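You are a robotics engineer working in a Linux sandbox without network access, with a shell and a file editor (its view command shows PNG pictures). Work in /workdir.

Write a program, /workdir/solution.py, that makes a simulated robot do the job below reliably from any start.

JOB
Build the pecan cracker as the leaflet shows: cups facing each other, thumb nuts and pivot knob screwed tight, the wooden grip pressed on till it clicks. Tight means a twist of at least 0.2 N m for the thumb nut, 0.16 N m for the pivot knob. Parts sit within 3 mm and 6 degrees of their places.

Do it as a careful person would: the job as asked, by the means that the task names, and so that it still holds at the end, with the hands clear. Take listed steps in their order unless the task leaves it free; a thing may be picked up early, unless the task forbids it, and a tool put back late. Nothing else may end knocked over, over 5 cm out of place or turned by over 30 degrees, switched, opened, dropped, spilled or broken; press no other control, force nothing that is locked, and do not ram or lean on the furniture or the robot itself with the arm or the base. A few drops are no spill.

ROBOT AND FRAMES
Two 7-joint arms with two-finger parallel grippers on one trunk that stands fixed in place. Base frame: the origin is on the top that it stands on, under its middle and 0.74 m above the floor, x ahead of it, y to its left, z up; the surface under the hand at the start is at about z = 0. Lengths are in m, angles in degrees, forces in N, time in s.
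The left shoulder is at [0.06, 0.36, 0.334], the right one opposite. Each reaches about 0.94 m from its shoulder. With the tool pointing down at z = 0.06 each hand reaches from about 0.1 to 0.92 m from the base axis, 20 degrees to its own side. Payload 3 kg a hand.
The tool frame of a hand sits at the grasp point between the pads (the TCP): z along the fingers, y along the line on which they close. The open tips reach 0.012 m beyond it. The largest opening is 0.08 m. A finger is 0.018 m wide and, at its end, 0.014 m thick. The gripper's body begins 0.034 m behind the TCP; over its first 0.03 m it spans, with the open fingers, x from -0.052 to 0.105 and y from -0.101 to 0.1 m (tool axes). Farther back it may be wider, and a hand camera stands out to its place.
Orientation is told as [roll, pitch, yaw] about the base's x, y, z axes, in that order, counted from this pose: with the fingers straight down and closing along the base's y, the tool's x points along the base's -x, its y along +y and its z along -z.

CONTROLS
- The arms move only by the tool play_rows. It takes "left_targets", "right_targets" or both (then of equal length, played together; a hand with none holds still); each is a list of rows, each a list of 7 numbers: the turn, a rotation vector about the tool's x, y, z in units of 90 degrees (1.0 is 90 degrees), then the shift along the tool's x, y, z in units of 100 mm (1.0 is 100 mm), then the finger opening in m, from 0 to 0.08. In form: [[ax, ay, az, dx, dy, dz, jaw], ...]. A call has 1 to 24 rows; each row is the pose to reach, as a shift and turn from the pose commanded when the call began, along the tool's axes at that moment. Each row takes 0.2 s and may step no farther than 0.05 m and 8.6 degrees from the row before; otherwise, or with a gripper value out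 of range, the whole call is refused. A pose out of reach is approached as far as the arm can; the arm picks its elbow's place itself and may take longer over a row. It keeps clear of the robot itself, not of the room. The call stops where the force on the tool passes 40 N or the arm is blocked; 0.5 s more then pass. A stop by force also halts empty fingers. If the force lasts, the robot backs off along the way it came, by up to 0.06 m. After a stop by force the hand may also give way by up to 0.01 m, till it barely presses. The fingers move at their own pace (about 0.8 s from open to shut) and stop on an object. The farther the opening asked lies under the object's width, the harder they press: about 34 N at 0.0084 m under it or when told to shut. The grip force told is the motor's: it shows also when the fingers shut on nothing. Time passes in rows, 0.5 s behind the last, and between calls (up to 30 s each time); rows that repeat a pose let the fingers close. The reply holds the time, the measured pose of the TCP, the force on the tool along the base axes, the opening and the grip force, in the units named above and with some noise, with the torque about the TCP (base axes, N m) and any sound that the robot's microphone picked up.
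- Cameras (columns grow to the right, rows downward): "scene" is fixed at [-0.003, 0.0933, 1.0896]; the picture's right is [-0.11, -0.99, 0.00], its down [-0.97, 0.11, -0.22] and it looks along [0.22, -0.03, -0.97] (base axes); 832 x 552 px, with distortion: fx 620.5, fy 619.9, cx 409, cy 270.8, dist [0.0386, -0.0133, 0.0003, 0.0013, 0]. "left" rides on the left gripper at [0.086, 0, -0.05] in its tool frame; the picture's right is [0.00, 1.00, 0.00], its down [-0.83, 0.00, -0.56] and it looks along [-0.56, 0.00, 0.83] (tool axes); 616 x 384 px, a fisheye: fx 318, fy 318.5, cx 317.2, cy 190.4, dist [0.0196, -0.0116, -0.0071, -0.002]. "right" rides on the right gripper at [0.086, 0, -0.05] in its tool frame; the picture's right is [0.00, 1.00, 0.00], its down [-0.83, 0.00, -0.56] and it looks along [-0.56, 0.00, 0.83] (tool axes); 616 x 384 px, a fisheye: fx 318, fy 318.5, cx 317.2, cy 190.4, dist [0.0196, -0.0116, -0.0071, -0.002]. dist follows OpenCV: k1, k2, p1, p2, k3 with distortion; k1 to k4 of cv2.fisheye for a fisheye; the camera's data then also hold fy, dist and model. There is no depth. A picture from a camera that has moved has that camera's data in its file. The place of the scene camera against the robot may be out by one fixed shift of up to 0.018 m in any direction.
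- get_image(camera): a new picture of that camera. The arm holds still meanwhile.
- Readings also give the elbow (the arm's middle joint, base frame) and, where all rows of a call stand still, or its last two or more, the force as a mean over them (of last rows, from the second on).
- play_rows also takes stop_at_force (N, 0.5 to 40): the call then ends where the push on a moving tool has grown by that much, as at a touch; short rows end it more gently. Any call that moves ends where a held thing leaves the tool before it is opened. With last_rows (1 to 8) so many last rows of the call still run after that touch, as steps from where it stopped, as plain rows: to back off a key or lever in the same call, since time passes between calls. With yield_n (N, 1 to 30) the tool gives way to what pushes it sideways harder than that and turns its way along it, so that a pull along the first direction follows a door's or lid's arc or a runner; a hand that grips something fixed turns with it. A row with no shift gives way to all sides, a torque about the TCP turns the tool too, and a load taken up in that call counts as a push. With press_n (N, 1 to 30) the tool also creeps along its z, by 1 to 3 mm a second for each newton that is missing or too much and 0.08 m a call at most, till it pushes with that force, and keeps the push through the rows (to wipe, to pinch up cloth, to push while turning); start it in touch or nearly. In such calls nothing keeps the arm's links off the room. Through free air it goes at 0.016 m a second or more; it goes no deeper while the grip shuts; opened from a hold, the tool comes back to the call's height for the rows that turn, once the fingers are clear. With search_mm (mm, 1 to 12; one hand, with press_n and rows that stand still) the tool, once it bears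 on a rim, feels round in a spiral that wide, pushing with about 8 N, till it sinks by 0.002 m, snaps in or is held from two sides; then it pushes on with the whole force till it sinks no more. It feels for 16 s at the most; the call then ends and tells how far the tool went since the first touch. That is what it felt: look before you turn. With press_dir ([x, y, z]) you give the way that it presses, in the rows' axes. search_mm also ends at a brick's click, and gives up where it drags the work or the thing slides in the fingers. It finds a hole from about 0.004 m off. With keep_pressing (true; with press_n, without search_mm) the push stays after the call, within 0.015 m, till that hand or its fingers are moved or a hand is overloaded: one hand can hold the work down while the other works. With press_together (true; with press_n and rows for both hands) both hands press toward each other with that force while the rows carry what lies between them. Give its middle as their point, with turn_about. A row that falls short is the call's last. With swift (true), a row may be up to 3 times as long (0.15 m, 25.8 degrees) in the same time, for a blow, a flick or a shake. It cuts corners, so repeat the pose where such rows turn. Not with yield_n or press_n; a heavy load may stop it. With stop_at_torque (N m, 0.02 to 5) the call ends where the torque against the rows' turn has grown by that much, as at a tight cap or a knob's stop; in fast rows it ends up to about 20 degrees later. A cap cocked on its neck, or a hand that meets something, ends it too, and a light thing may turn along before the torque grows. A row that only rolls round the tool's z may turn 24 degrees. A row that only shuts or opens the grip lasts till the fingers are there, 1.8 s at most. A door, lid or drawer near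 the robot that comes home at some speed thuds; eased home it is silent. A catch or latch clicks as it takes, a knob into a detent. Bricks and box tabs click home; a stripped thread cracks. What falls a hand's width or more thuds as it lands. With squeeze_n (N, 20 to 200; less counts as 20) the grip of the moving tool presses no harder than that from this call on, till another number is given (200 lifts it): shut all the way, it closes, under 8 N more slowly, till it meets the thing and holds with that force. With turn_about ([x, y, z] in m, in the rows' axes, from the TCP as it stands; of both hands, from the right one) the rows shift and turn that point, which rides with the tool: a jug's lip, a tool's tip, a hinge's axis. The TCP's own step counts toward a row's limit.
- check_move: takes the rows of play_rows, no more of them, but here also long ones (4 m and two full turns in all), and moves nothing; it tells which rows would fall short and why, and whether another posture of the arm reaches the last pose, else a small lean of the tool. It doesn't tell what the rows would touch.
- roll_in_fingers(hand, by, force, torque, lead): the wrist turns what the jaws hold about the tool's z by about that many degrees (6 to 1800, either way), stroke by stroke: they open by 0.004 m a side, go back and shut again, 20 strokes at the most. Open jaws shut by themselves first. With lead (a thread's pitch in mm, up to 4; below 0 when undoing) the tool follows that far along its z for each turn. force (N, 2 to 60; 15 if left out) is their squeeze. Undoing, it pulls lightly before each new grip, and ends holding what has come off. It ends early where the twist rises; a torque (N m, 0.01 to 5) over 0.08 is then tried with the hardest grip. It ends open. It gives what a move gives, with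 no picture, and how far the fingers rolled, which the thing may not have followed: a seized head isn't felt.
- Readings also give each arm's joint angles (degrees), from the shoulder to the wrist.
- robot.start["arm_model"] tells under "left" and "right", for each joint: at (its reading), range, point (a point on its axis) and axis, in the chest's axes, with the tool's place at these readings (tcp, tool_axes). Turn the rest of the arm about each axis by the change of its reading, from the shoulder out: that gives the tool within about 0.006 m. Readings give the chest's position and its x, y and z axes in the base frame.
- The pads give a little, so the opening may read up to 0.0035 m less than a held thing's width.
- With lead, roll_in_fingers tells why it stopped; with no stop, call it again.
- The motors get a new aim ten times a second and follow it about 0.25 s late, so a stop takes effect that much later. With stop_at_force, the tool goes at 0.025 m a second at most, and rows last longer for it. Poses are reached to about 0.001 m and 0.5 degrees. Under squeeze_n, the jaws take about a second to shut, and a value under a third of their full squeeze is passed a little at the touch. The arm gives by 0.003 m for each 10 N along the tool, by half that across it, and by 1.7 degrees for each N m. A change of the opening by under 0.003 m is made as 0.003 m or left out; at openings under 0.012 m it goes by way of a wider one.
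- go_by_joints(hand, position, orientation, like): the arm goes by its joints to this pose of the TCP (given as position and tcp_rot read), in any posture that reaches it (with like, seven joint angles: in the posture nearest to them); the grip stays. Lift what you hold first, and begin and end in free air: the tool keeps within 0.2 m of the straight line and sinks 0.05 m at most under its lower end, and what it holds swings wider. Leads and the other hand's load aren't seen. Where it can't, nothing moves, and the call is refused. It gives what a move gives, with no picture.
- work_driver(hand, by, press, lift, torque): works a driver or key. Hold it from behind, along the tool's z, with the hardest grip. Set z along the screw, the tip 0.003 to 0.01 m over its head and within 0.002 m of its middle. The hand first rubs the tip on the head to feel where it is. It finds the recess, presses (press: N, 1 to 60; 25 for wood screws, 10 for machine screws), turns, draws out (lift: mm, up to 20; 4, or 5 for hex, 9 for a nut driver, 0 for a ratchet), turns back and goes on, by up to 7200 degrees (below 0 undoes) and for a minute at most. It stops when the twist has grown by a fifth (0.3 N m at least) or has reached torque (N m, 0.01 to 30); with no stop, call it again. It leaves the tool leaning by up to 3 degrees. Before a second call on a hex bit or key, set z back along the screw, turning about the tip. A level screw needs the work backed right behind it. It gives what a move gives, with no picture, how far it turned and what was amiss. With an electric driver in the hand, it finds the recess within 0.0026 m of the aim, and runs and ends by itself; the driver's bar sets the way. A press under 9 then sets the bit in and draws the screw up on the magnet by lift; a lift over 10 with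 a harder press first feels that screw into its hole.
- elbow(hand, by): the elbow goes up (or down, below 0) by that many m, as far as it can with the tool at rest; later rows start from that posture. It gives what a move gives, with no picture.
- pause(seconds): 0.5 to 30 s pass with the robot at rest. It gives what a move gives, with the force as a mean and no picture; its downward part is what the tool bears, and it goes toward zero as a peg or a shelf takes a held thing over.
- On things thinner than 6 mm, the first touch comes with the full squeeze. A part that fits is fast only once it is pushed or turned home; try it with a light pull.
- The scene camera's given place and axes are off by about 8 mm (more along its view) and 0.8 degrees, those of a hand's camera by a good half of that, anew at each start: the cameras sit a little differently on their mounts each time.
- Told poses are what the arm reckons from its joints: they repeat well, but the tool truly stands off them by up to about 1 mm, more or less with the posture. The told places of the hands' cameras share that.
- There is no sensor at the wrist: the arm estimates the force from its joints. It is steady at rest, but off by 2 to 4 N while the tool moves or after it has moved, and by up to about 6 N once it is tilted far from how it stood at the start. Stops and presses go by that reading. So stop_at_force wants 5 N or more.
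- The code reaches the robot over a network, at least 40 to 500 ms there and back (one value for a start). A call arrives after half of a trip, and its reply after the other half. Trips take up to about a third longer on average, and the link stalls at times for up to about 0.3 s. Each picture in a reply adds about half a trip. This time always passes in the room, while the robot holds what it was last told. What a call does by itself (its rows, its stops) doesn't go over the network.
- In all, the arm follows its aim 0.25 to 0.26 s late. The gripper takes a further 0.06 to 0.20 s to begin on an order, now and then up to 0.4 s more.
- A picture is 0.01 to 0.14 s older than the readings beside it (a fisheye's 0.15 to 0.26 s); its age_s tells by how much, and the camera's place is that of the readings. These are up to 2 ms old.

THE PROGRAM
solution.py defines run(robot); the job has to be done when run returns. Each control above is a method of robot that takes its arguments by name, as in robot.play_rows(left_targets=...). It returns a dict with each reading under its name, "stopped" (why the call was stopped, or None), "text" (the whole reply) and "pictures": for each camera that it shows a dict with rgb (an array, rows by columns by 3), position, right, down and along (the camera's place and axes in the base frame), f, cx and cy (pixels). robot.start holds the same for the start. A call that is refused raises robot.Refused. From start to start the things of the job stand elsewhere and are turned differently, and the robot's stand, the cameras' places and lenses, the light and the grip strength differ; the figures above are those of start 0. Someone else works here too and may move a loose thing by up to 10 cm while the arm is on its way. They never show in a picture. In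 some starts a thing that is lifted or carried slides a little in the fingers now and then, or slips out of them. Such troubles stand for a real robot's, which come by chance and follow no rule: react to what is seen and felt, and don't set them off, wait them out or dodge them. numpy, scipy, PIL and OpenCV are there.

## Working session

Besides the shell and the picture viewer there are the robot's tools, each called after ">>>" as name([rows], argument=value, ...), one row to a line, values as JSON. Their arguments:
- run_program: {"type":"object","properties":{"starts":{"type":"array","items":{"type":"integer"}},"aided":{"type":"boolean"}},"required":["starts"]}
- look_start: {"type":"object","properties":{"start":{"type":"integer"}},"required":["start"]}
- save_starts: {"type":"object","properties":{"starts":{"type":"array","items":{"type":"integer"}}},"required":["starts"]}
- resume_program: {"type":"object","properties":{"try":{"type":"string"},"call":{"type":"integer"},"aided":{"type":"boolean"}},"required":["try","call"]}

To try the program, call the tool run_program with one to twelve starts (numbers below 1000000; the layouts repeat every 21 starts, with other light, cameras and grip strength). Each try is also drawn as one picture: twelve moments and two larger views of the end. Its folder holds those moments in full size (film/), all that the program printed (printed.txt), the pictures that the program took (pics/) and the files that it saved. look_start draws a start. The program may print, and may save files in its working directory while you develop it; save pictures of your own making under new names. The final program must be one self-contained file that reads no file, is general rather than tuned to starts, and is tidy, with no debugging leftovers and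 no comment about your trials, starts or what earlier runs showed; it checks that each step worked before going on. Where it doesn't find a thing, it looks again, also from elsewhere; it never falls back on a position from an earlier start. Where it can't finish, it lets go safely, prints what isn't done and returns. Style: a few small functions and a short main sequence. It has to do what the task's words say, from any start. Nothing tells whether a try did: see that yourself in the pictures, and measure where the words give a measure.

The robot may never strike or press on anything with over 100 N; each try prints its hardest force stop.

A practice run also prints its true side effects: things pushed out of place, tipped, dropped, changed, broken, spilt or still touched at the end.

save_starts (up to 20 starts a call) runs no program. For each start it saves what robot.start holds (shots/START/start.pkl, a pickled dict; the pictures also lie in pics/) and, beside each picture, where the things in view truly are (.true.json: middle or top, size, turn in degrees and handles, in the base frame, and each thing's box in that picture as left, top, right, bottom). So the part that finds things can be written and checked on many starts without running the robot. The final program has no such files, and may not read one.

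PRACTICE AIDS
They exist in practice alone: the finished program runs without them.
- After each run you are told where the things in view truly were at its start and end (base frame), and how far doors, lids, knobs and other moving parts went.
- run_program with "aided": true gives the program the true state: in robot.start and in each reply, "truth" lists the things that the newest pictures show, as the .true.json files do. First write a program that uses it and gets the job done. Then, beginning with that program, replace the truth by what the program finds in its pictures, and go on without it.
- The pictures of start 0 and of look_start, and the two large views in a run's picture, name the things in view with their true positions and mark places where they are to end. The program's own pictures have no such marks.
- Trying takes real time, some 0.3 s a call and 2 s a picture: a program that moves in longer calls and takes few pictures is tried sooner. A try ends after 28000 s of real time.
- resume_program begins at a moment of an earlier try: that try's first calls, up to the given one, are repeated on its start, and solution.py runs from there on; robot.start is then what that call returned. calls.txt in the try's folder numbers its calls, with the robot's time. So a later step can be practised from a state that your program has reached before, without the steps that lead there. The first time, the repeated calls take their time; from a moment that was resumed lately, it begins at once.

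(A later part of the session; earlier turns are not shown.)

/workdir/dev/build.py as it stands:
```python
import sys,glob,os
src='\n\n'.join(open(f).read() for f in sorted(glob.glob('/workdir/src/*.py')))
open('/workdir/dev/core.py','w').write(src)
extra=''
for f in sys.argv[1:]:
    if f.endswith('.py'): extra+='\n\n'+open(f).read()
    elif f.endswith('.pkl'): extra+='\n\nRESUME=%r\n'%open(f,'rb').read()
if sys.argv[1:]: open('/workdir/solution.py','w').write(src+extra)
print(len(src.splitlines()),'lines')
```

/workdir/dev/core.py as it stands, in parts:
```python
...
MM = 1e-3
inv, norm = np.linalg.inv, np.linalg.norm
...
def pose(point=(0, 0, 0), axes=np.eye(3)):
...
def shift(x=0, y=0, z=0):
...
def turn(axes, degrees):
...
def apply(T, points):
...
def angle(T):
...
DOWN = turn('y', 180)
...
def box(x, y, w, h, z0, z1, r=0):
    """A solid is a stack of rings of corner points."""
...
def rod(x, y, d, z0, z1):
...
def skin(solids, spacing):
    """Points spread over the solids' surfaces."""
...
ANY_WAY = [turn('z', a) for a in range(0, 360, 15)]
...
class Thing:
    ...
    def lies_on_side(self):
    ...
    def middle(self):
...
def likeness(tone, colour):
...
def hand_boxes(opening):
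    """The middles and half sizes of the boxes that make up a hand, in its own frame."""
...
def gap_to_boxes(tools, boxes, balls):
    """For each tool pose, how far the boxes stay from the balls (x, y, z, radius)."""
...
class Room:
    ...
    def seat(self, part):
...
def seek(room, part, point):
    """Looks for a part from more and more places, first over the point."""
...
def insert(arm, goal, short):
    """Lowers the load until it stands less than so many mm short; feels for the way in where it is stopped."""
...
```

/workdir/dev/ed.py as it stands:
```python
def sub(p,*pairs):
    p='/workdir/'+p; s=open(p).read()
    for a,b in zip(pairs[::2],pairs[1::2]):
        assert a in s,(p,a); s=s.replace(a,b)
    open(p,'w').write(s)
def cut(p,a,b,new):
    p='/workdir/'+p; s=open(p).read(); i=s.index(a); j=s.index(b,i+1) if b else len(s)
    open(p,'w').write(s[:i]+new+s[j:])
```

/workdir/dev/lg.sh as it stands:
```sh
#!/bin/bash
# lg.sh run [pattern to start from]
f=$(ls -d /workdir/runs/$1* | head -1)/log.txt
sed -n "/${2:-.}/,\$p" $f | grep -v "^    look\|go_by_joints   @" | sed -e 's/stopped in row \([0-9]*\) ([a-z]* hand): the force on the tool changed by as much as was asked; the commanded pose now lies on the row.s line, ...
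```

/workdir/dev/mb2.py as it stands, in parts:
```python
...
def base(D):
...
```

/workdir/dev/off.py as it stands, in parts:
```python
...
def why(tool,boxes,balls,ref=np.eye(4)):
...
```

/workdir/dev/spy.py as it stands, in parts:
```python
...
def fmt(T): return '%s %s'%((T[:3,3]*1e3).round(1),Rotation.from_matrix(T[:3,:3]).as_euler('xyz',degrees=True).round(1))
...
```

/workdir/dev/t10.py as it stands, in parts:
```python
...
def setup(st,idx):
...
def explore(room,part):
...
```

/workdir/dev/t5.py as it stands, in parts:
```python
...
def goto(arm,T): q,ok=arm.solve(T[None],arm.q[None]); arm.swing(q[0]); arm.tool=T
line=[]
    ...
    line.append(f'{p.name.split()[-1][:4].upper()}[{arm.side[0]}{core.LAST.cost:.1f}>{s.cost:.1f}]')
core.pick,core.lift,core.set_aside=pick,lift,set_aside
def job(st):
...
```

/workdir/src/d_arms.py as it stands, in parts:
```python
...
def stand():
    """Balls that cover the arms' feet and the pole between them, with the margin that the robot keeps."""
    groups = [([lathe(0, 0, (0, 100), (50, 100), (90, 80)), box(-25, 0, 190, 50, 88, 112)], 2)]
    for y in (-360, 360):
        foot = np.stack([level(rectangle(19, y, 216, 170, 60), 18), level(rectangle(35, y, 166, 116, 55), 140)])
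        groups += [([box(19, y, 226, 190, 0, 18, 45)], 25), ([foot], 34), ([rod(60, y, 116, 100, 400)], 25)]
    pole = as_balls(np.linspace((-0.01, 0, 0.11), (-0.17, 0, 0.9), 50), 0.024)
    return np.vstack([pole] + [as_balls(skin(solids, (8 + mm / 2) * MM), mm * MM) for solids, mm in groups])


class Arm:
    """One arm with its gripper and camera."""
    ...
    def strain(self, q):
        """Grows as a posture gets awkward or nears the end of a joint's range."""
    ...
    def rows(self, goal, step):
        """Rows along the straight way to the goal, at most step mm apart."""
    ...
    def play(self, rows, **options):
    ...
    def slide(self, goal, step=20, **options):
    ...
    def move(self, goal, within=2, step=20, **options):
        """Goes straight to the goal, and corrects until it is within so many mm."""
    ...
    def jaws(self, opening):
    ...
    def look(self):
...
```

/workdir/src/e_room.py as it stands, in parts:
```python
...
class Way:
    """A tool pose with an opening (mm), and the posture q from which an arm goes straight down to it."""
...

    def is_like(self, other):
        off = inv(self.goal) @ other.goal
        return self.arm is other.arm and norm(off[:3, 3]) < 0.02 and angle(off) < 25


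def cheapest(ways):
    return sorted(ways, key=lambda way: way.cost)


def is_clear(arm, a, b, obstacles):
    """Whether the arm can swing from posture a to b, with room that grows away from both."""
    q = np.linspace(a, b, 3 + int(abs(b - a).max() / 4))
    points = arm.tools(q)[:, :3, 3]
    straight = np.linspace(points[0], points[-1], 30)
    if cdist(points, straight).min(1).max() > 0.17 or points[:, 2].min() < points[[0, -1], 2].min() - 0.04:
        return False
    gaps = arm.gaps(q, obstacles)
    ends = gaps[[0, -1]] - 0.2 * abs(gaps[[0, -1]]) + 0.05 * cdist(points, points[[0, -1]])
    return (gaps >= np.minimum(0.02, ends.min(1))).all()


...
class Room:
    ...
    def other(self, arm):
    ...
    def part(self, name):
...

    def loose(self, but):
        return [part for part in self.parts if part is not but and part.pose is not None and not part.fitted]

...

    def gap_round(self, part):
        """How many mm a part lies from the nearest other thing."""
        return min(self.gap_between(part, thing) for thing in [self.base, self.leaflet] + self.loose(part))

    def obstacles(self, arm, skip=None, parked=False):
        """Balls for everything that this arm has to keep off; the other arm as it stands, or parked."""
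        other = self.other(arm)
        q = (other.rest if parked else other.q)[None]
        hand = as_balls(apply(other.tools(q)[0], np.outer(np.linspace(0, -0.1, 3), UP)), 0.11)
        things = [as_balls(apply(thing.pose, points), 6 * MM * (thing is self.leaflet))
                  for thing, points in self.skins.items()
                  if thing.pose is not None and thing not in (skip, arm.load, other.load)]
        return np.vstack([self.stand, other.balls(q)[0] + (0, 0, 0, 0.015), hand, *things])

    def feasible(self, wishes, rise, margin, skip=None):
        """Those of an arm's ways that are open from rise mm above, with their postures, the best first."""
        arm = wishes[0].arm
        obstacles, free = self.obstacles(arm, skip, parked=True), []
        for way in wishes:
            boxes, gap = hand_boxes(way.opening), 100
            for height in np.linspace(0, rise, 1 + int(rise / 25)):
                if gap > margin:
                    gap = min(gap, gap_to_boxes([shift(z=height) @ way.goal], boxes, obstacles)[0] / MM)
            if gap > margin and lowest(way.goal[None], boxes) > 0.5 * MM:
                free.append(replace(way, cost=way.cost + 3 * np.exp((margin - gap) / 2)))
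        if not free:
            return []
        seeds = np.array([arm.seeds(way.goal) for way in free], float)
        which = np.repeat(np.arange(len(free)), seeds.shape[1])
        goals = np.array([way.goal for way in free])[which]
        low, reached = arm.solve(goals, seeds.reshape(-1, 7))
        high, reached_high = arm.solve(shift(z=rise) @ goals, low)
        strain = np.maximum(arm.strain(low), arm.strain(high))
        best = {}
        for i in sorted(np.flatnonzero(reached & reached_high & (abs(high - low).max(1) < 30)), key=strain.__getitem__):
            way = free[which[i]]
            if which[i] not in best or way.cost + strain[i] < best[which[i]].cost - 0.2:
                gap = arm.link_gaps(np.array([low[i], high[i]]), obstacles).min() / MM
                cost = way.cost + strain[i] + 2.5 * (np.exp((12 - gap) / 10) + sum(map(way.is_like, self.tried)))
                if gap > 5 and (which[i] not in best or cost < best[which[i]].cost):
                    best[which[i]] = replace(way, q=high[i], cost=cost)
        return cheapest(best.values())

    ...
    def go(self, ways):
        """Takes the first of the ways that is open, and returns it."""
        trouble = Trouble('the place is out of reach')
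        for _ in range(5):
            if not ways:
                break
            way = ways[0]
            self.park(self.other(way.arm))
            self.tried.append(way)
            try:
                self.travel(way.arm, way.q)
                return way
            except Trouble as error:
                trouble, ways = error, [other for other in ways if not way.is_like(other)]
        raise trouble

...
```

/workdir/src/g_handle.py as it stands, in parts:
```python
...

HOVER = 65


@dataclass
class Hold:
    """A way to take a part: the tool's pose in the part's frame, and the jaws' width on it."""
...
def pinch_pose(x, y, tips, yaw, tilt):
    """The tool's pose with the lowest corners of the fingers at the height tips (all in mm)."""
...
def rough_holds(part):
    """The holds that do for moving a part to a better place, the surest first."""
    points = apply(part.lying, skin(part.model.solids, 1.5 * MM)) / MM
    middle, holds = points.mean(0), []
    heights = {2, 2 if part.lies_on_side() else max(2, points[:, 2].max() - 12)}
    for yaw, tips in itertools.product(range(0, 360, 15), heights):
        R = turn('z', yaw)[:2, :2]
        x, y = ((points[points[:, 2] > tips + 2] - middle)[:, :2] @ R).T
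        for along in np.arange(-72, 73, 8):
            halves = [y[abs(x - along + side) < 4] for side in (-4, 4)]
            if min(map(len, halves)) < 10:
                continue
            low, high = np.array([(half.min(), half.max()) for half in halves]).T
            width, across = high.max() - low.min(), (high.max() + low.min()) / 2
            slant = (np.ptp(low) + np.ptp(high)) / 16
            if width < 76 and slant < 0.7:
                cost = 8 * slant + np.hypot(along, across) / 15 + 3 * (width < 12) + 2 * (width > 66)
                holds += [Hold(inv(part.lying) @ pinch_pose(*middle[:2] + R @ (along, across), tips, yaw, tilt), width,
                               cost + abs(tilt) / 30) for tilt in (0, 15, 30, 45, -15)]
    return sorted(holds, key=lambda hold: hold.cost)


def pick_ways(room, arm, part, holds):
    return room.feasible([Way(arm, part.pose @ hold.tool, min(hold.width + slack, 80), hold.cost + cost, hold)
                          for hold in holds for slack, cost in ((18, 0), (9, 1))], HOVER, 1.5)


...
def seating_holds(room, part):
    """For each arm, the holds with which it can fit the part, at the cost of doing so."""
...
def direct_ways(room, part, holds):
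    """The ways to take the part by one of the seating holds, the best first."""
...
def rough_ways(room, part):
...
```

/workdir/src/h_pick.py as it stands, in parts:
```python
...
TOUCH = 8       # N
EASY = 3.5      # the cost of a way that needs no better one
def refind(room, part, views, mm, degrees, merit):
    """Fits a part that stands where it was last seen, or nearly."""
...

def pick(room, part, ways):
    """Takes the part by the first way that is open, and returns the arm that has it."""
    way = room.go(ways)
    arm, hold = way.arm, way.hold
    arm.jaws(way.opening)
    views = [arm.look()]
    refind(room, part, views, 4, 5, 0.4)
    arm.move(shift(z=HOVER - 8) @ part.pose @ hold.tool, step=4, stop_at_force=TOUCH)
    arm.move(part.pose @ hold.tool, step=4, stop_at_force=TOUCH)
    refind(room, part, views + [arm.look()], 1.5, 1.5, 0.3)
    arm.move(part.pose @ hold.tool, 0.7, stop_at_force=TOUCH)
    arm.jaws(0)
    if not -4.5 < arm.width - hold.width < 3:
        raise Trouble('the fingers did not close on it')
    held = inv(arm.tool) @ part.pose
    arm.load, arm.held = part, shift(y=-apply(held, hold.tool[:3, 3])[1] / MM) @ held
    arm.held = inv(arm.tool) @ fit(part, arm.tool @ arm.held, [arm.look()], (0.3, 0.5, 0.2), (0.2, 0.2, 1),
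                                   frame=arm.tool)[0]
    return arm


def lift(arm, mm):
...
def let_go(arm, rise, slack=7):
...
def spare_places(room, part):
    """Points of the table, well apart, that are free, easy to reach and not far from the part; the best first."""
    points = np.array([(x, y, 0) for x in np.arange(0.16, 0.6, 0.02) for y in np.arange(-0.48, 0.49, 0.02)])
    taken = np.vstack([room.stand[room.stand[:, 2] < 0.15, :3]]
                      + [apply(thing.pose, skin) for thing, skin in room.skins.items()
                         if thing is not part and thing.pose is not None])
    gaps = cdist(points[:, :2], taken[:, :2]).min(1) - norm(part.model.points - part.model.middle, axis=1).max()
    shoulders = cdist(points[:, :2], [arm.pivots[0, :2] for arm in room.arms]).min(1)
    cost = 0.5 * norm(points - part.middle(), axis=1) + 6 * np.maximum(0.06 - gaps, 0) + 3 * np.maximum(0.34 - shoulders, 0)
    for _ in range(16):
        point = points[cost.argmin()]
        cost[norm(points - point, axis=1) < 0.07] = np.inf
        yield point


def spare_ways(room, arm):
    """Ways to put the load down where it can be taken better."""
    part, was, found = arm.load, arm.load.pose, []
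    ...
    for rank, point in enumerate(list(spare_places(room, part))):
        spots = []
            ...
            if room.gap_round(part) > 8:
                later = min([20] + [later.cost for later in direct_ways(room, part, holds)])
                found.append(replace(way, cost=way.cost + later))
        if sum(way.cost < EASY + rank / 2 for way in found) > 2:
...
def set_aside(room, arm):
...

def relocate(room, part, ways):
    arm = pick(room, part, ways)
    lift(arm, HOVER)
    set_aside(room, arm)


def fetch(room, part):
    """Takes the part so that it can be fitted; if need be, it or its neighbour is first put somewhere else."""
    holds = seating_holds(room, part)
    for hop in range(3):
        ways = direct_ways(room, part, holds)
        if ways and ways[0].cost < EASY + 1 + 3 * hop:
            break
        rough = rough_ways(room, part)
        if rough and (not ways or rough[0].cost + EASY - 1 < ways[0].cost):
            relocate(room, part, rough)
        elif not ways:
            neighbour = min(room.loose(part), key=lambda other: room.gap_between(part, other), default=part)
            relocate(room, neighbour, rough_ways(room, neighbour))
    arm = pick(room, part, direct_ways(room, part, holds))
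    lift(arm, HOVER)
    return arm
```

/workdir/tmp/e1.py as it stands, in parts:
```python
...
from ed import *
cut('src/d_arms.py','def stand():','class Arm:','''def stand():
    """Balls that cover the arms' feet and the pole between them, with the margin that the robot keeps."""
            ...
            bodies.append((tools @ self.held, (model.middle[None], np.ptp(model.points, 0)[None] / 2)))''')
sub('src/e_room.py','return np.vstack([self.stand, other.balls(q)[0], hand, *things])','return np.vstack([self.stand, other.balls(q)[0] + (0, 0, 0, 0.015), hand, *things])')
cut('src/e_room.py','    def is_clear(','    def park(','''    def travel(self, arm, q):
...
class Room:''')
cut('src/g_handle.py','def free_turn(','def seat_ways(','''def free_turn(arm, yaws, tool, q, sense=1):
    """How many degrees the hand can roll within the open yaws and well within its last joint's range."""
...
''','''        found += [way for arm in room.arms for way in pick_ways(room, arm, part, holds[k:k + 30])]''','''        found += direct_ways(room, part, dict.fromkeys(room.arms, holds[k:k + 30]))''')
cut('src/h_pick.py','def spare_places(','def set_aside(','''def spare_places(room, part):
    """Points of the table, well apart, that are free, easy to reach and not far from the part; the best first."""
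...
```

```bash
cd /workdir && export OPENBLAS_NUM_THREADS=1 && cat > tmp/e2.py <<'E'
import sys; sys.path.insert(0,'/workdir/dev')
from ed import *
sub('src/d_arms.py',"groups += [([box(19, y, 226, 190, 0, 18, 45)], 25), ([foot], 34), ([rod(60, y, 116, 100, 400)], 25)]",
"groups += [([box(19, y, 226, 190, 0, 18, 45), foot], 30), ([rod(60, y, 116, 100, 400)], 25)]")
cut('src/e_room.py','    def is_like(','def cheapest(','''    def likeness(self, other):
        off = inv(self.goal) @ other.goal
        return (self.arm is other.arm) * np.exp(-norm(off[:3, 3]) / 0.03 - angle(off) / 35)


''')
sub('src/e_room.py',"cost = way.cost + strain[i] + 2.5 * (np.exp((12 - gap) / 10) + sum(map(way.is_like, self.tried)))",
"cost = way.cost + strain[i] + 2.5 * np.exp((12 - gap) / 10) + 5 * sum(map(way.likeness, self.tried))",
"if not way.is_like(other)]","if way.likeness(other) < 0.5]")
sub('src/g_handle.py','HOVER = 65\n','''HOVER = 65
LEANS = [(0, 0, 0), (15, 0, 0), (30, 0, 0), (45, 3, 0), (-15, 0, 0), (-25, 5, 3), (50, 9, 0), (57, 11, 10)]
''')
cut('src/g_handle.py','''                holds += [Hold(inv(part.lying) @ pinch_pose(*middle[:2]''','def pick_ways(','''                for tilt, back, least in LEANS:
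                    if least < top - 3:
                        point = middle[:2] + R @ (along + np.sign(tilt) * back, across)
                        holds.append(Hold(inv(part.lying) @ pinch_pose(*point, max(tips, least), yaw, tilt), width,
                                          cost + abs(tilt) / 30 + back / 6 + least / 4))
    return sorted(holds, key=lambda hold: hold.cost)


def dragging_holds(part):
    """The poses with the shut fingers just over the part's middle line."""
    points = apply(part.lying, skin(part.model.solids, 1.5 * MM)) / MM
    low, high, holds = points.min(0), points.max(0), []
    reach = (high - low)[:2] / 2 - (high - low)[:2].min() / 2
    for share, yaw, tilt in itertools.product({0, *(reach.max() > 8) * (-1, 1)}, range(0, 360, 15), (0, -20, 25, 45)):
        point = (low + high)[:2] / 2 + share * reach
        top = points[norm(points[:, :2] - point, axis=1) < 16, 2].max()
        ahead = 12 * np.sin(np.radians(tilt)) - 9 * np.sign(tilt) * np.cos(np.radians(tilt))
        point = point + ahead * turn('z', yaw)[:2, 0]
        holds.append(Hold(inv(part.lying) @ pinch_pose(*point, top + 5, yaw, tilt), 0, abs(tilt) / 45 + abs(share) / 2))
    return holds


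''')
sub('src/g_handle.py','''    middle, holds = points.mean(0), []
    heights = {2, 2 if part.lies_on_side() else max(2, points[:, 2].max() - 12)}''','''    middle, top, holds = points.mean(0), points[:, 2].max(), []
    heights = {2, 2 if part.lies_on_side() else max(2, top - 12)}''',
'''for hold in holds for slack, cost in ((18, 0), (9, 1))], HOVER, 1.5)''','''for hold in holds for slack, cost in (((18, 0), (9, 1)) if hold.width else ((0, 0),))],
                         HOVER, 1.5)''')
cut('src/h_pick.py','def relocate(',None,'''def drag(room, part, ways):
    """Draws a part that cannot be gripped into the open, under the tips of the shut fingers."""
    way = approach(room, part, ways)[0]
    arm, ends = way.arm, []
    obstacles, points = room.obstacles(arm, part), apply(part.pose, room.skins[part])
    for step in (turn('z', a)[:3, 0] * 0.08 for a in range(0, 360, 15)):
        gaps = [(cdist(points + share * step, obstacles[:, :3]) - obstacles[:, 3]).min() for share in (0.25, 0.5, 1)]
        ends.append(Way(arm, pose(step) @ arm.tool, 0, -100 * np.minimum(gaps, 0.04).sum(), pose(step)))
    for end in room.feasible(ends, 30, 1.5, part)[:1]:
        down = dict(press_n=4, press_dir=(-arm.tool[2, :3]).tolist())
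        arm.play(arm.rows(arm.tool, 1) * 8, **down)
        arm.slide(end.hold @ arm.tool, 5, **down)
        part.pose = end.hold @ part.pose
    let_go(arm, 30)
    seek(room, part, part.middle())


def fetch(room, part):
    """Takes the part so that it can be fitted; if need be, it is first brought to a better place."""
    holds = seating_holds(room, part)
    for hop in range(4):
        ways = direct_ways(room, part, holds)
        direct = min([20] + [way.cost for way in ways])
        if direct < EASY + 1 + 3 * hop:
            break
        rough = rough_ways(room, part)
        indirect = min([20] + [way.cost + EASY - 1 for way in rough])
        drags = direct_ways(room, part, dict.fromkeys(room.arms, dragging_holds(part))) if indirect > 9 else []
        if drags and drags[0].cost + 2 * EASY < min(direct, indirect):
            drag(room, part, drags)
        elif rough and (indirect < direct or not ways):
            arm = pick(room, part, rough)
            lift(arm, HOVER)
            set_aside(room, arm)
        else:
            break
    arm = pick(room, part, direct_ways(room, part, holds))
    lift(arm, HOVER)
    return arm
''')
cut('src/h_pick.py','def pick(','    arm.jaws(0)\n    if not -4.5','''def approach(room, part, ways):
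    """Brings a hand to the part by the first way that is open; returns that way and a view from over the part."""
    way = room.go(ways)
    way.arm.jaws(way.opening)
    view = way.arm.look()
    refind(room, part, [view], 4, 5, 0.4)
    for height in (HOVER - 8, 0):
        way.arm.move(shift(z=height) @ part.pose @ way.hold.tool, step=4, stop_at_force=TOUCH)
    return way, view


def pick(room, part, ways):
    """Takes the part, and returns the arm that has it."""
    way, view = approach(room, part, ways)
    arm, hold = way.arm, way.hold
    refind(room, part, [view, arm.look()], 1.5, 1.5, 0.3)
    arm.move(part.pose @ hold.tool, 0.7, stop_at_force=TOUCH)
''')
cut('src/e_room.py','    def loose(','    def obstacles(','''    def gap_round(self, part):
        """How many mm a part lies from the nearest other thing."""
        return min(cdist(apply(part.pose, self.skins[part]), apply(thing.pose, points)).min()
                   for thing, points in self.skins.items() if thing is not part and thing.pose is not None) / MM

''')
sub('dev/t5.py','core.pick,core.lift,core.set_aside=pick,lift,set_aside','''def approach(room,part,ways):
    way=room.go(ways); goto(way.arm,way.goal); way.arm.width=0; line.append(f'DRAG-{part.name.split()[-1][:4]}[{way.arm.side[0]}{way.cost:.1f}]'); return way,None
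Arm.play=lambda *a,**k:None
Arm.slide=lambda s,g,*a,**k:goto(s,g)
core.let_go=lambda arm,rise:goto(arm,shift(z=rise)@arm.tool)
core.seek=lambda *a:None
core.pick,core.lift,core.set_aside,core.approach=pick,lift,set_aside,approach''')
E
python3 tmp/e2.py && python3 dev/build.py && cd dev && (timeout 560 python3 t5.py 6 7 14 0 > ../tmp/t5a.txt 2>&1 & timeout 560 python3 t5.py 15 16 19 20 > ../tmp/t5b.txt 2>&1; wait); cat ../tmp/t5a.txt ../tmp/t5b.txt
```

```text
1580 lines
Traceback (most recent call last):
  File "/workdir/dev/t5.py", line 39, in <module>
    for st in [int(a) for a in sys.argv[1:]] or range(21): job(st)
                                                           ~~~^^^^
  File "/workdir/dev/t5.py", line 28, in job
    arm=fetch(room,p); w=core.LAST
  File "/workdir/dev/core.py", line 1342, in fetch
    drags = direct_ways(room, part, dict.fromkeys(room.arms, dragging_holds(part))) if indirect > 9 else []
                                                             ~~~~~~~~~~~~~~^^^^^^
  File "/workdir/dev/core.py", line 1126, in dragging_holds
    for share, yaw, tilt in itertools.product({0, *(reach.max() > 8) * (-1, 1)}, range(0, 360, 15), (0, -20, 25, 45)):
                                                   ~~~~~~~~~~~~~~~~~~^~~~~~~~~
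TypeError: can't multiply sequence by non-int of type 'numpy.bool'
Traceback (most recent call last):
  File "/workdir/dev/t5.py", line 39, in <module>
    for st in [int(a) for a in sys.argv[1:]] or range(21): job(st)
                                                           ~~~^^^^
  File "/workdir/dev/t5.py", line 28, in job
    arm=fetch(room,p); w=core.LAST
  File "/workdir/dev/core.py", line 1342, in fetch
    drags = direct_ways(room, part, dict.fromkeys(room.arms, dragging_holds(part))) if indirect > 9 else []
                                                             ~~~~~~~~~~~~~~^^^^^^
  File "/workdir/dev/core.py", line 1126, in dragging_holds
    for share, yaw, tilt in itertools.product({0, *(reach.max() > 8) * (-1, 1)}, range(0, 360, 15), (0, -20, 25, 45)):
                                                   ~~~~~~~~~~~~~~~~~~^~~~~~~~~
TypeError: can't multiply sequence by non-int of type 'numpy.bool'
```

```bash
cd /workdir && export OPENBLAS_NUM_THREADS=1 && python3 - <<'E'
import sys; sys.path.insert(0,'/workdir/dev')
from ed import *
sub('src/g_handle.py',"    for share, yaw, tilt in itertools.product({0, *(reach.max() > 8) * (-1, 1)}, range(0, 360, 15), (0, -20, 25, 45)):",
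"    shares = (-1, 0, 1) if reach.max() > 8 else (0,)\n    for share, yaw, tilt in itertools.product(shares, range(0, 360, 15), (0, -20, 25, 45)):")
E
python3 dev/build.py && cd dev && (timeout 560 python3 t5.py 6 7 14 0 > ../tmp/t5a.txt 2>&1 & timeout 560 python3 t5.py 15 16 19 20 > ../tmp/t5b.txt 2>&1; wait); cat ../tmp/t5a.txt ../tmp/t5b.txt
```

```text
1581 lines
6 DRAG-pan[r4.6] PAN[r5.5>2.6] RAM[r0.9>1.7] plat:l4.0 LINK[r2.5>0.6] 105 swings 58s
7 PAN[r4.6>2.6] PLAT[l5.7>1.6] NUT[r2.3>3.1] NUT[l11.6>2.9] LINK[r2.5>1.4] 127 swings 69s
14 RAM[l1.1>1.3] PLAT[l1.2>1.6] NUT[l10.7>3.0] SPAC[l1.9>0.6] LEVE[r1.4>0.1] KNOB[r2.0>2.7] GRIP[r3.5>0.6] 135 swings 84s
0 ANVI[r1.3>1.5] RAM[r0.8>2.3] PLAT[r1.3>1.6] plat:r4.4 LEVE[l2.3>0.6] GRIP[r8.1>1.3] GUAR[r2.1>1.7] 118 swings 60s
15 DRAG-pan[r1.5] PLAT[l4.3>2.7] !!nut:the place is out of reach!! GRIP[l0.8>0.5] GUAR[r1.8>0.8] 110 swings 72s
16 PAN[l0.4>2.6] ANVI[l0.9>2.5] RAM[l3.8>1.8] PLAT[r0.9>2.6] NUT[l2.0>2.7] KNOB[l1.0>2.2] GRIP[r5.6>1.0] GUAR[l3.3>5.5] guar:r5.2 144 swings 82s
19 !!plat:the place is out of reach!! SPAC[r3.7>0.3] LEVE[r1.3>0.1] KNOB[r3.8>2.6] GRIP[r0.3>1.6] 100 swings 63s
20 ANVI[l5.0>2.0] RAM[r6.5>1.2] PLAT[l1.1>1.3] NUT[r2.1>3.1] KNOB[l1.0>2.4] GRIP[l0.9>0.4] 104 swings 86s
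```

```bash
cd /workdir/dev && export OPENBLAS_NUM_THREADS=1 && cat > t11.py <<'E'
from t10 import *
import map as M
room=setup(19,0); part=room.parts[3]
for p in room.parts[:3]: p.pose=room.seat(p)
import t10; t10.rough_holds=dragging_holds; explore(room,part)
for arm in room.arms:
    ob=room.obstacles(arm,parked=True); R=[]
    for h in dragging_holds(part):
        g=part.pose@h.tool; R.append((gap_to_boxes([shift(z=z)@g for z in (0,32,65)],hand_boxes(0),ob).min()*1e3,g))
    R.sort(key=lambda r:-r[0])
    for gap,g in R[:3]: print(arm.side,round(gap,1),fmt(g@DOWN),why(g,hand_boxes(0),ob))
print(room.gap_round(part),[(p.name,(p.middle()*1e3).round()) for p in room.parts if norm(p.middle()-part.middle())<.2])
E
python3 t11.py
```

```text
   left {'hand': 288}
   right {'hand': 288}
left 1.2 [  67.6 -220.    27.8] [ 0. 45. 89.] gap 1.2 box 9 at [  64.33 -265.     18.  ]
left -0.6 [  68.2 -220.1   27.8] [ 0. 45. 74.] gap -0.6 box 6 at [  87. -265.   18.]
left -0.9 [  67.1 -220.1   27.8] [ -0.  45. 104.] gap -0.9 box 9 at [  64.33 -265.     18.  ]
right 1.2 [  67.6 -220.    27.8] [ 0. 45. 89.] gap 1.2 box 9 at [  64.33 -265.     18.  ]
right -0.6 [  68.2 -220.1   27.8] [ 0. 45. 74.] gap -0.6 box 6 at [  87. -265.   18.]
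right -0.9 [  67.1 -220.1   27.8] [ -0.  45. 104.] gap -0.9 box 9 at [  64.33 -265.     18.  ]
169.70298482750843 [('keeper plate', array([  89., -235.,    4.]))]
```

```bash
cd /workdir && export OPENBLAS_NUM_THREADS=1 && cat > tmp/e3.py <<'E'
import sys; sys.path.insert(0,'/workdir/dev')
from ed import *
cut('src/g_handle.py','def dragging_holds(','def pick_ways(','''def dragging_holds(part):
    """The poses with the shut fingers just over the part."""
    points, holds = apply(part.lying, skin(part.model.solids, 1.5 * MM)) / MM, []
    low, high = points[:, :2].min(0), points[:, :2].max(0)
    for share in [(0, 0)] if part.turns is ANY_WAY else itertools.product((-1, 0, 1), repeat=2):
        point = (low + high) / 2 + ((high - low) / 2 - 6) * share
        distances = norm(points[:, :2] - point, axis=1)
        for yaw, tilt in itertools.product(range(0, 360, 15), (0, -20, 25, 45) if distances.min() < 2 else ()):
            back = 12 * np.sin(np.radians(tilt)) - 9 * np.sign(tilt) * np.cos(np.radians(tilt))
            tool = pinch_pose(*point + back * turn('z', yaw)[:2, 0], points[distances < 16, 2].max() + 5, yaw, tilt)
            holds.append(Hold(inv(part.lying) @ tool, 0, abs(tilt) / 45 + norm(share)))
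    return holds


''')
cut('src/h_pick.py','def fetch(',None,'''def relocate(room, part, ways):
    arm = pick(room, part, ways)
    lift(arm, HOVER)
    set_aside(room, arm)


def blocker(room, part):
    """A loose part that lies in the way of taking this one."""
    loose = {other: other.pose for other in room.parts if other is not part and other.pose is not None and not other.fitted}
    found = None
    for other in sorted(loose, key=lambda other: norm(other.middle() - part.middle()))[:5]:
        other.pose = None
        if rough_ways(room, part):
            found = other
            break
    for other, T in loose.items():
        other.pose = T
    return found


def fetch(room, part):
    """Takes the part so that it can be fitted; if need be, it is first brought to a better place."""
    holds = seating_holds(room, part)
    for hop in range(4):
        direct = direct_ways(room, part, holds)
        if price(direct) < EASY + 1 + 3 * hop:
            break
        rough = rough_ways(room, part)
        drags = direct_ways(room, part, dict.fromkeys(room.arms, dragging_holds(part))) if price(rough) > 7 else []
        if price(drags) + 2 * EASY < min(price(direct), price(rough) + EASY - 1):
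            drag(room, part, drags)
        elif price(rough) + EASY - 1 < price(direct):
            relocate(room, part, rough)
        elif not direct and (other := blocker(room, part)):
            relocate(room, other, rough_ways(room, other))
        else:
            break
    arm = pick(room, part, direct_ways(room, part, holds))
    lift(arm, HOVER)
    return arm
''')
sub('src/e_room.py','''def is_clear(''','''def price(ways):
    return min([50] + [way.cost for way in ways])


def is_clear(''')
sub('src/h_pick.py','''                later = min([20] + [later.cost for later in direct_ways(room, part, holds)])
                found.append(replace(way, cost=way.cost + later))''','''                found.append(replace(way, cost=way.cost + price(direct_ways(room, part, holds))))''',
'''    for _ in range(16):
''','''    due = next(other for other in room.parts if other is part or not other.fitted)
    if due is not part and due.pose is not None:
        cost += 5 * np.maximum(0.25 - norm(points - due.middle(), axis=1), 0)
    for _ in range(16):
''')
E
python3 tmp/e3.py; python3 dev/build.py && cd dev && (timeout 560 python3 t5.py 15 6  > ../tmp/t5a.txt 2>&1 & timeout 560 python3 t5.py 19 16 > ../tmp/t5b.txt 2>&1; wait); cat ../tmp/t5a.txt ../tmp/t5b.txt
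```

```text
1604 lines
15 DRAG-pan[r1.5] PLAT[l4.3>2.7] GUAR[r1.8>0.6] NUT[r4.0>4.1] GRIP[l0.8>0.5] 126 swings 100s
6 DRAG-pan[r4.1] DRAG-pan[r1.3] DRAG-pan[r1.4] PAN[r3.6>2.5] RAM[r0.9>1.7] plat:l4.0 LINK[r2.5>0.6] 108 swings 104s
19 DRAG-plat[l3.5] PLAT[l4.7>1.4] SPAC[r3.7>0.3] LEVE[r1.3>0.1] KNOB[r3.8>2.6] GRIP[r0.3>1.6] 124 swings 84s
16 PAN[l0.4>2.6] ANVI[l0.9>2.5] RAM[l3.8>1.8] PLAT[r0.9>2.6] NUT[l2.0>2.7] KNOB[l1.0>2.2] GRIP[r5.6>1.0] GUAR[l3.3>5.5] guar:r5.2 144 swings 89s
```

```bash
cd /workdir && python3 - <<'E'
import sys; sys.path.insert(0,'/workdir/dev')
from ed import *
sub('src/h_pick.py',"        ends.append(Way(arm, pose(step) @ arm.tool, 0, -100 * np.minimum(gaps, 0.04).sum(), pose(step)))",
"        cost = 40 * norm(part.middle() + step - room.base.middle()) - 100 * np.minimum(gaps, 0.03).sum()\n        ends.append(Way(arm, pose(step) @ arm.tool, 0, cost, pose(step)))")
E
W=250 N=42 dev/lg.sh 023_start2 "install shell pan"
```

```text
# 70 install shell pan
 direct_ways shell pan 8 [('r', 2.1, 68), ('r', 2.1, 68), ('r', 2.3, 68)] 0.4s
# 70 pick shell pan
 > 72 155s r 1x[0. 0. 0.] @ [160.3 146. 83.2] [0.0, 0.0, 171.8] w67.9 F [0.7, -0.5, 1.0] T 0.06 
 fit shell pan [74] (4, 4, 0.5) -> 0.10 moved [-7.4 -0.4 0.1] [ 0. -0. 6.9]
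 merit shell pan 0.04
!! TROUBLE in pick shell pan : it is not where it was
!! TROUBLE in install shell pan : it is not where it was
# 74 recover shell pan
 > 75 161s r 15x[ -0. 0. -56.8] {'stop_at_force': 12} @ [160.6 145. 140. ] [0.0, 0.0, 171.8] w67.9 F [-1.3, -0.5, 0.0] T -0.06 
# 75 seek shell pan
 sightings shell pan [('0.79', [222.0, 207.0, 6.0]), ('0.33', [14.0, 296.0, 5.0]), ('0.31', [34.0, 292.0, 6.0]), ('0.24', [438.0, 226.0, 6.0])] 1.6s
# 80 install shell pan
 direct_ways shell pan 8 [('r', 2.1, 68), ('r', 2.1, 68), ('r', 2.3, 68)] 0.5s
# 80 pick shell pan
 > 84 184s r 1x[0. 0. 0.] @ [240.4 203.9 83.5] [-0.1, 0.1, 173.0] w67.9 F [-1.4, -1.8, 1.2] T 0.1 
 fit shell pan [86] (4, 4, 0.5) -> 0.71 moved [ 1.4 1.4 -0.2] [-0. 0. -0.8]
 merit shell pan 0.71
 > 87 188s r 3x[ 0.9 -1.7 8.2] sf @ [240.8 205.9 75.3] [-0.1, 0.1, 172.0] w67.9 F [-1.3, 0.0, 0.2] T 0.07 
 > 88 192s r 15x[ 0.6 0.4 57. ] sf @ [241.9 204.9 18.2] [0.4, -0.4, 172.0] w67.9 F [-1.3, -1.1, 0.4] T -0.06 
 fit shell pan [86, 90] (1.5, 1.5, 0.5) -> 0.71 moved [-0.1 -0.1 -0.3] [ 0. 0. -0.2]
 merit shell pan 0.70
 > 91 195s r 1x[-0.7 -0.3 0.4] sf @ [241. 204.8 18.3] [-0.2, 0.1, 171.4] w67.9 F [-0.1, -0.2, -0.4] T -0.05 
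 > 92 196s r 1x[ 0.3 -0.6 0.4] sf @ [241.1 205.9 17.3] [-0.1, 0.1, 172.0] w67.9 F [-1.6, 0.4, -0.2] T -0.03 
 > 93 197s r 1x[ 0.3 0.5 -0.6] sf @ [241.8 204.5 18.4] [-0.2, 0.1, 172.0] w67.9 F [-1.2, 1.6, 0.0] T -0.07 
 > 94 198s r 1x[-0.6 -0.8 0.5] sf @ [241.1 205.9 18.2] [0.4, 0.1, 171.5] w67.9 F [-0.1, 0.4, -0.1] T -0.09 
 > 95 200s r 1x[-0. 0. 0.] @ [241.2 206. 17.7] [0.3, 0.1, 171.5] w48.8 F [-0.8, 2.1, 1.5] T -0.15 
 fit shell pan [97] (0.3, 0.5, 0.2) -> 0.71 moved [ 0. -0. -0.1] [ 0. -0.1 -0.6]
 > 98 204s r 4x[ 0.1 0.3 -65. ] @ [241. 205.9 83. ] [0.4, 0.1, 171.5] w48.8 F [-1.7, -1.1, -1.2] T -0.01 
# 98 aim right
# 102 check_hold right
 fit shell pan [102] (0.15, 0.15, 0.15) -> 0.72 moved [ 0. -0.1 0.1] [0.1 0.1 0.1]
 fit shell pan [102] (3, 0.4, 3) -> 0.77 moved [-2.2 0.4 2.1] [-0. -0.2 0.1]
 fit base [102] (1.5, 1.5, 0.7) -> 0.63 moved [-0.1 0.1 0.2] [ 0. 0. -0.]
 > 103 216s r 9x[-0.1 0.9 25.7] sf @ [351.8 88.6 54.4] [0.6, 0.1, -4.1] w48.8 F [-2.1, -1.2, -0.3] T 0.04 
# 105 check_hold right
 fit shell pan [105] (0.15, 0.15, 0.15) -> 0.69 moved [ 0.1 -0.1 0.1] [0.1 0.1 0.1]
 fit shell pan [105] (3, 0.4, 3) -> 0.77 moved [-1.8 0.2 2. ] [ 0. -0.2 0. ]
 fit base [102, 105] (1.5, 1.5, 0.7) -> 0.58 moved [-0.2 -0.1 0. ] [ 0. 0. -0.]
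 > 106 219s r 1x[ 0.2 -0.3 2.2] sf @ [352. 88.4 52.3] [0.6, 0.2, -3.6] w48.8 F [-3.3, 0.1, 0.0] T 0.05 
# 106 insert right
 > 107 220s r 5x[-0. -0.1 8.8] sf @ [352.1 88.8 49.7] [0.5, 0.0, -3.5] w48.8 F [-0.6, -0.7, 0.8] T -0.05 [56, 27, 1, 129, -1, 23, 61] TOUCH
```

```bash
cd /workdir && export OPENBLAS_NUM_THREADS=1; cat dev/rel.py dev/crop.py; W=230 N=22 dev/lg.sh 023_start2 "106 insert"; for s in 1 3 5 8 10; do echo S$s; W=170 N=5 dev/lg.sh 023_start$s/../023_start$s "insert" ; done 2>&1 | head -40
```

```text
import sys; sys.path.insert(0,'/workdir/dev')
from off import *
# true pose of the load in the tool frame against the estimate
d=rundir(sys.argv[1]); room=Room(FakeRobot(int(d.split('start')[1])))
for n in sorted(int(os.path.basename(f)[:-4]) for f in glob.glob(d+'/v/[0-9]*.pkl')):
    p=pickle.load(open(f'{d}/v/{n}.pkl','rb')); restore(room,p['state']); a=room.arms[p['side']=='right']
    if not a.load or not p['truth']: continue
    est=apply(a.tool@a.held,a.load.model.middle)
    ts=[t for t in p['truth'] if NAMES[t['name']]==a.load.name]
    if not ts: continue
    t=min(ts,key=lambda t:norm(t['centre']-est)); b=[t for t in p['truth'] if t['name']=='cracker base']
    print(n,a.side[0],a.load.name,'true',apply(inv(a.tool),t['centre'])*1e3,'est',apply(inv(a.tool),est)*1e3,'tilt',t['tilt'],'| base true-est',(np.array(b[0]['centre'])-apply(room.base.pose,room.base.model.middle))*1e3 if b else '')
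import sys; sys.path.insert(0,'/workdir/dev')
from off import *
# crop.py run:n:partindex ... -> enlarged crops, plain and overlaid
ims=[]
for a in sys.argv[1:]:
    run,n,k=a.split(':'); room,v=at(run,n); th=room.parts[int(k)]
    T=v.load[0][1] if v.load and v.load[0][0] is th else th.pose
    s=4
    g=lambda im:(255*(im/255.)**.6).astype(np.uint8)
    v.lens['rgb']=g(v.lens['rgb'])
    o=overlay(v,[(th,T)],s,(520,420)); 
    im=cv2.resize(v.lens['rgb'][:,:,::-1],None,fx=s,fy=s,interpolation=cv2.INTER_CUBIC); uv=v.pixels(apply(T,th.model.middle))
    p=cv2.getRectSubPix(im,(520,420),tuple(float(c) for c in np.clip(uv,0,(615,383))*s))[::-1,::-1]
    ims+=[p,o]
save(tile(ims,2 if len(ims)<5 else 4))
# 106 insert right
 > 107 220s r 5x[-0. -0.1 8.8] sf @ [352.1 88.8 49.7] [0.5, 0.0, -3.5] w48.8 F [-0.6, -0.7, 0.8] T -0.05 [56, 27, 1, 129, -1, 23, 61] TOUCH
 > 108 230s r 1x[0. 0. 0.] {'press_n': 8, 'search_mm': 3, 'press_dir': [1.225142269436012e-16, -0.008726535498373935, 0.9999619230641713]} @ [351.1 88.8 44.9] [-0.1, -0.1, -3.3] w48.8 F [-1.9, -1.4, 2.2] T -0.09 [56, 28, 1, 129, -
 > 109 232s r 1x[0. 0. 1.4] sf @ [351.1 88.8 44.8] [0.1, -0.1, -3.3] w48.8 F [-2.0, -1.7, 3.4] T -0.06 
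 > 110 236s r 20x[0. 0. 0.] {'press_n': 6} @ [351.6 88.7 44.8] [0.1, -0.1, -3.3] w48.8 F [-2.1, -1.4, 4.3] T -0.01 
# 110 let_go right
 > 111 239s r 1x[-0. 0. -0.] @ [351.5 88.8 44.9] [0.0, -0.1, -3.3] w56.7 F [-1.0, -0.4, -0.4] T -0.07 
 > 112 240s r 5x[ -0.1 0. -35. ] @ [351.1 89. 77.1] [0.0, -0.1, -3.3] w56.7 F [-1.2, 0.3, -1.7] T -0.01 
 > 113 242s r 1x[-0.4 -0.2 -2.8] @ [352.4 88.7 79.3] [0.0, -0.1, -3.3] w56.7 F [-2.4, 0.3, -1.2] T -0.05 
# 113 measure shell pan
 fit base [116, 119] (1.5, 1.5, 0.7) -> 0.70 moved [-0.2 -0. -0.2] [-0. 0. -0.]
 fit shell pan [116, 119] (1, 1, 0.5) -> 0.78 moved [-0.4 -0.4 0. ] [ 0.1 0.1 -1. ]
 fit shell pan [116, 119] 3 -> 0.83 moved [ 0. 1. -1.4] [-0.4 -0.4 -0.5]
 MEASURED shell pan 2.4 mm 1.0 deg [-1.5 0.3 -1.8] [ 0.7 -0.6 0.1] | TRUE [-1. 0.1 0.5] yaw 0 tilt 0
!! TROUBLE in install shell pan : it sits 2 mm and 1 degrees off
# 119 recover shell pan
# 119 measure shell pan
 fit base [122, 125] (1.5, 1.5, 0.7) -> 0.66 moved [ 0.2 -0.2 -0.3] [0. 0. 0.1]
 fit shell pan [122, 125] (1, 1, 0.5) -> 0.77 moved [-0.1 -0.1 -0.1] [-0. -0. 0.1]
 fit shell pan [122, 125] 3 -> 0.76 moved [-0.1 -0.2 -0.2] [-0.6 -0. -0. ]
 MEASURED shell pan 2.3 mm 1.1 deg [-1.6 0.1 -1.6] [ 0.8 -0.7 0.2] | TRUE [-1. 0.1 0.5] yaw 0 tilt 0
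# 125 install shell pan
S1
# 95 insert left
 > 96 172s l 5x[-0.8 0. 9.2] sf @ [363.4 76.6 46.1] [0.0, 4.7, -176.4] w49.0 F [-1.6, 0.7, 1.9] T -0.03 
 > 97 177s l 20x[0. 0. 0.] {'press_n': 6} @ [363.5 76.5 45.3] [0.3, 4.7, -176.4] w49.0 F [-1.6, 2.2, 6.4] T 0.09 
# 97 let_go left
 > 98 178s l 1x[ 0. -0. -0.] @ [363.5 76.6 45.2] [0.3, 4.7, -176.4] w56.9 F [-0.2, 0.0, -0.3] T -0.08 
S3
# 91 insert right
 > 92 167s r 5x[-0. 0.1 9.4] sf @ [378.5 8.9 44.9] [-0.3, 0.3, 166.5] w48.8 F [-0.4, -2.1, 8.2] T 0.1 
 > 93 172s r 20x[0. 0. 0.] {'press_n': 6} @ [377.9 8.6 44.9] [-0.3, 0.3, 166.4] w48.8 F [1.1, -0.7, 3.6] T 0.1 
# 93 let_go right
 > 94 173s r 1x[-0. 0. 0.] @ [378. 8.6 44.8] [-0.3, 0.3, 166.4] w56.8 F [1.3, -0.8, 2.7] T 0.09 
S5
# 96 insert right
 > 97 178s r 5x[ 0.7 -0.1 8.9] sf @ [332.7 104.8 49.6] [0.3, -4.1, -0.4] w49.0 F [-0.2, -0.8, -0.2] T 0.1 [64, 28, -4, 130, -5, 20, 65] TOUCH
 > 98 196s r 1x[ 0. 0. -0.] {'press_n': 8, 'search_mm': 3, 'press_dir': [0.07149744433268602, -0.00522256386340925, 0.9974271102594852]} @ [329.3 103.3 49.3] [0.8, -3.5, 
 > 99 197s r 3x[ 0.3 -0.1 4.4] sf @ [329.1 103.3 49.2] [0.8, -3.5, 1.3] w49.0 F [0.7, -0.2, 1.2] T 0.08 [62, 27, -2, 131, -4, 20, 63] TOUCH
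 > 100 214s r 1x[ 0. -0. 0.] {'press_n': 8, 'search_mm': 3, 'press_dir': [0.061048539534857, -0.01393613805834252, 0.998037504243543]} @ [330.5 103.5 48.9] [0.2, -3.1, 1.
S8
# 94 insert left
 > 95 192s l 5x[0. 0. 8.7] sf @ [ 356.9 -108.4 46.3] [-0.1, -0.1, 178.5] w48.9 F [-0.8, -0.1, -0.9] T 0.11 [56, 30, 2, 125, -2, 25, -123] TOUCH
 > 96 197s l 20x[0. 0. 0.] {'press_n': 6} @ [ 356.8 -107.8 45.6] [0.1, 0.3, 178.5] w48.9 F [-0.1, -2.1, 4.7] T -0.09 
# 96 let_go left
 > 97 199s l 1x[-0. 0. 0.] @ [ 356.7 -107.8 45.5] [0.1, 0.3, 178.6] w56.7 F [-0.6, -1.7, -0.6] T 0.09 
S10
# 98 insert right
 > 99 161s r 5x[-0.1 0. 8.9] sf @ [363.8 96.3 44. ] [-0.3, 0.5, -172.5] w48.6 F [-2.3, -1.6, 4.6] T 0.16 
 > 100 166s r 20x[0. 0. 0.] {'press_n': 6} @ [364.3 96.3 44.1] [-0.2, 0.6, -172.5] w48.6 F [-1.1, -1.2, 4.8] T -0.01 
# 100 let_go right
 > 101 167s r 1x[-0. -0. -0.] @ [364.4 96.1 43.9] [-0.2, 0.6, -172.5] w56.8 F [-0.1, -0.8, -0.4] T -0.08 
```

```bash
cd /workdir && export OPENBLAS_NUM_THREADS=1; for s in 1 2 3 5 8 10; do echo S$s; python3 dev/rel.py 023_start$s | awk '{k=$3$4; if (k!=last && l) print l; last=k; l=$0} END{print l}' | cut -c1-130 | sed 's/  */ /g' | head -9; done; W=200 N=14 dev/lg.sh 023_start5 "# 8. aim"
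```

```text
S1
91 l shell pan true [19.19 -1.25 14.15] est [17.73 -0.32 15.24] tilt 1 | base true-est [-0.94 1.95 -0.5 ]
151 l anvil true [ 6.7 -0.06 10.31] est [ 3.76 0.2 10.39] tilt 0 | base true-est [-1.36 1.92 -0.18]
225 r ram true [24.79 -0.72 -1.59] est [25.59 -0.12 -2.03] tilt 1 | base true-est [-0.63 0.8 0.03]
283 l keeper plate true [-0.29 0.4 9.1 ] est [-1.8 -0.37 9.1 ] tilt 0 | base true-est [-1.47 1.81 0.12]
S2
105 r shell pan true [-17.22 0.5 12.68] est [-17.75 0.15 12.66] tilt 0 | base true-est [-0.49 -0.39 -0.22]
S3
90 r shell pan true [-18.54 -0.36 12.51] est [-18.22 0.22 12.5 ] tilt 0 | base true-est [-0.94 0.09 -0.09]
124 l anvil true [-3.06 0.02 10.51] est [-4.17 -0. 10.6 ] tilt 0 | base true-est [-0.52 0.64 -0.21]
154 l ram true [25.9 0.09 -0.99] est [25.19 0.37 -0.69] tilt 0 | base true-est [-0.37 0.96 0.03]
213 r keeper plate true [-1.13 0.37 10. ] est [-0.53 0.01 10.2 ] tilt 0 | base true-est [-0.73 0.23 -0.06]
S5
137 r shell pan true [18.38 -0.49 12.53] est [17.6 1.07 13.56] tilt 0 | base true-est [-0.69 -0.38 -0.53]
194 l anvil true [-3.96 -0.53 10.11] est [-5.92 0.01 10.29] tilt 0 | base true-est [-1.28 0.4 0. ]
232 r ram true [25.08 -0.63 -0.96] est [25.22 0.39 -0.68] tilt 1 | base true-est [-0.92 0.24 -0.11]
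283 r keeper plate true [1.02 0.21 9.1 ] est [1.02 0.13 9.57] tilt 0 | base true-est [-1.24 0.09 -0.31]
338 l thumb nut true [1.38 0.36 7.7 ] est [ 1.25 -0.11 8.41] tilt 0 | base true-est [-0.95 0.58 -0.05]
S8
93 l shell pan true [-18.16 -0.1 13.26] est [-17.81 0.6 13.31] tilt 0 | base true-est [-0.26 0.03 -0.46]
147 r anvil true [ 7.14 -0.21 10.14] est [5.26 0.45 9.27] tilt 0 | base true-est [ 0.25 -0.78 0.06]
254 l ram true [-24.31 0.14 -1.58] est [-24.63 -0.09 -1.6 ] tilt 0 | base true-est [-0.95 -0.29 0.1 ]
283 l keeper plate true [-1.06 0.13 10.6 ] est [-1.1 -0.63 10.08] tilt 0 | base true-est [-1.22 -0.37 -0.52]
516 l thumb nut true [-0.7 -0.35 8.69] est [ 0.25 -0.01 9. ] tilt 0 | base true-est [-1.16 -0.98 -0.3 ]
597 r spacer true [ 1.73 -0.39 11.01] est [ 0.31 0.11 11.25] tilt 0 | base true-est [-0.17 -1.38 -0.14]
661 l lever true [-5.91 0.15 0.53] est [-4.88 -0.35 -0.6 ] tilt 1 | base true-est [-0.8 -1.2 -0.54]
712 r pivot knob true [1.64 0.11 7.51] est [ 0.17 -0.17 7.66] tilt 0 | base true-est [ 0.09 -1.05 -0.29]
S10
97 r shell pan true [17.55 -0.07 11.76] est [17.74 0.63 12.86] tilt 0 | base true-est [-0.66 0.13 -0. ]
151 r anvil true [ 5.16 0.48 10.01] est [5.44 0.69 9.73] tilt 0 | base true-est [-0.53 0.42 0.53]
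182 r ram true [-23.78 1.02 -1.98] est [-25.58 0.42 -1.24] tilt 0 | base true-est [-0.46 -0.01 0.23]
212 r keeper plate true [-0.32 0.39 9.7 ] est [ 0.48 0.39 10.26] tilt 0 | base true-est [-0.81 0.17 -0.12]
# 84 aim right
# 88 check_hold right
 fit shell pan [88] (0.15, 0.15, 0.15) -> 0.49 moved [-0.1 -0.1 -0. ] [0.1 0.1 0. ]
 fit shell pan [88] (3, 0.4, 3) -> 0.72 moved [-4.1 0.2 0.6] [ 0.3 0.5 -0.2]
 fit base [88] (1.5, 1.5, 0.7) -> 0.66 moved [-0.5 0.2 0.3] [ 0. -0. -0.]
 > 89 170s r 9x[ 5. -0.1 25.5] sf @ [334.2 104.3 55.1] [0.8, -0.5, -0.7] w49.0 F [0.9, -1.7, 0.2] T -0.13 
 > 90 171s r 1x[ 0.2 0.3 -0.3] sf @ [333.6 104.5 55.4] [0.5, -0.9, -0.8] w49.0 F [0.7, -0.2, -0.2] T -0.04 
# 92 check_hold right
 fit shell pan [92] (0.15, 0.15, 0.15) -> 0.65 moved [-0. -0. -0.] [ 0. -0. 0.]
 fit shell pan [92] (3, 0.4, 3) -> 0.76 moved [-0.7 0.3 0.4] [-0.1 3.7 0.2]
 fit base [88, 92] (1.5, 1.5, 0.7) -> 0.64 moved [-0. -0. 0.1] [-0. -0. -0.]
 > 93 174s r 1x[ 0.6 -0.2 1.4] sf @ [332.7 104.9 53.8] [0.4, -4.4, -0.8] w49.0 F [0.4, -0.1, 0.1] T -0.01 
 > 94 174s r 1x[-0.5 -0.6 -0.1] sf @ [333.2 103.7 54.4] [0.4, -4.4, -0.4] w49.0 F [1.1, 0.7, 0.0] T -0.04 
 > 95 176s r 1x[0.1 0.6 0.5] sf @ [333.7 104.7 53.8] [0.4, -4.4, -0.4] w49.0 F [0.4, -0.9, 0.2] T 0.08 
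```

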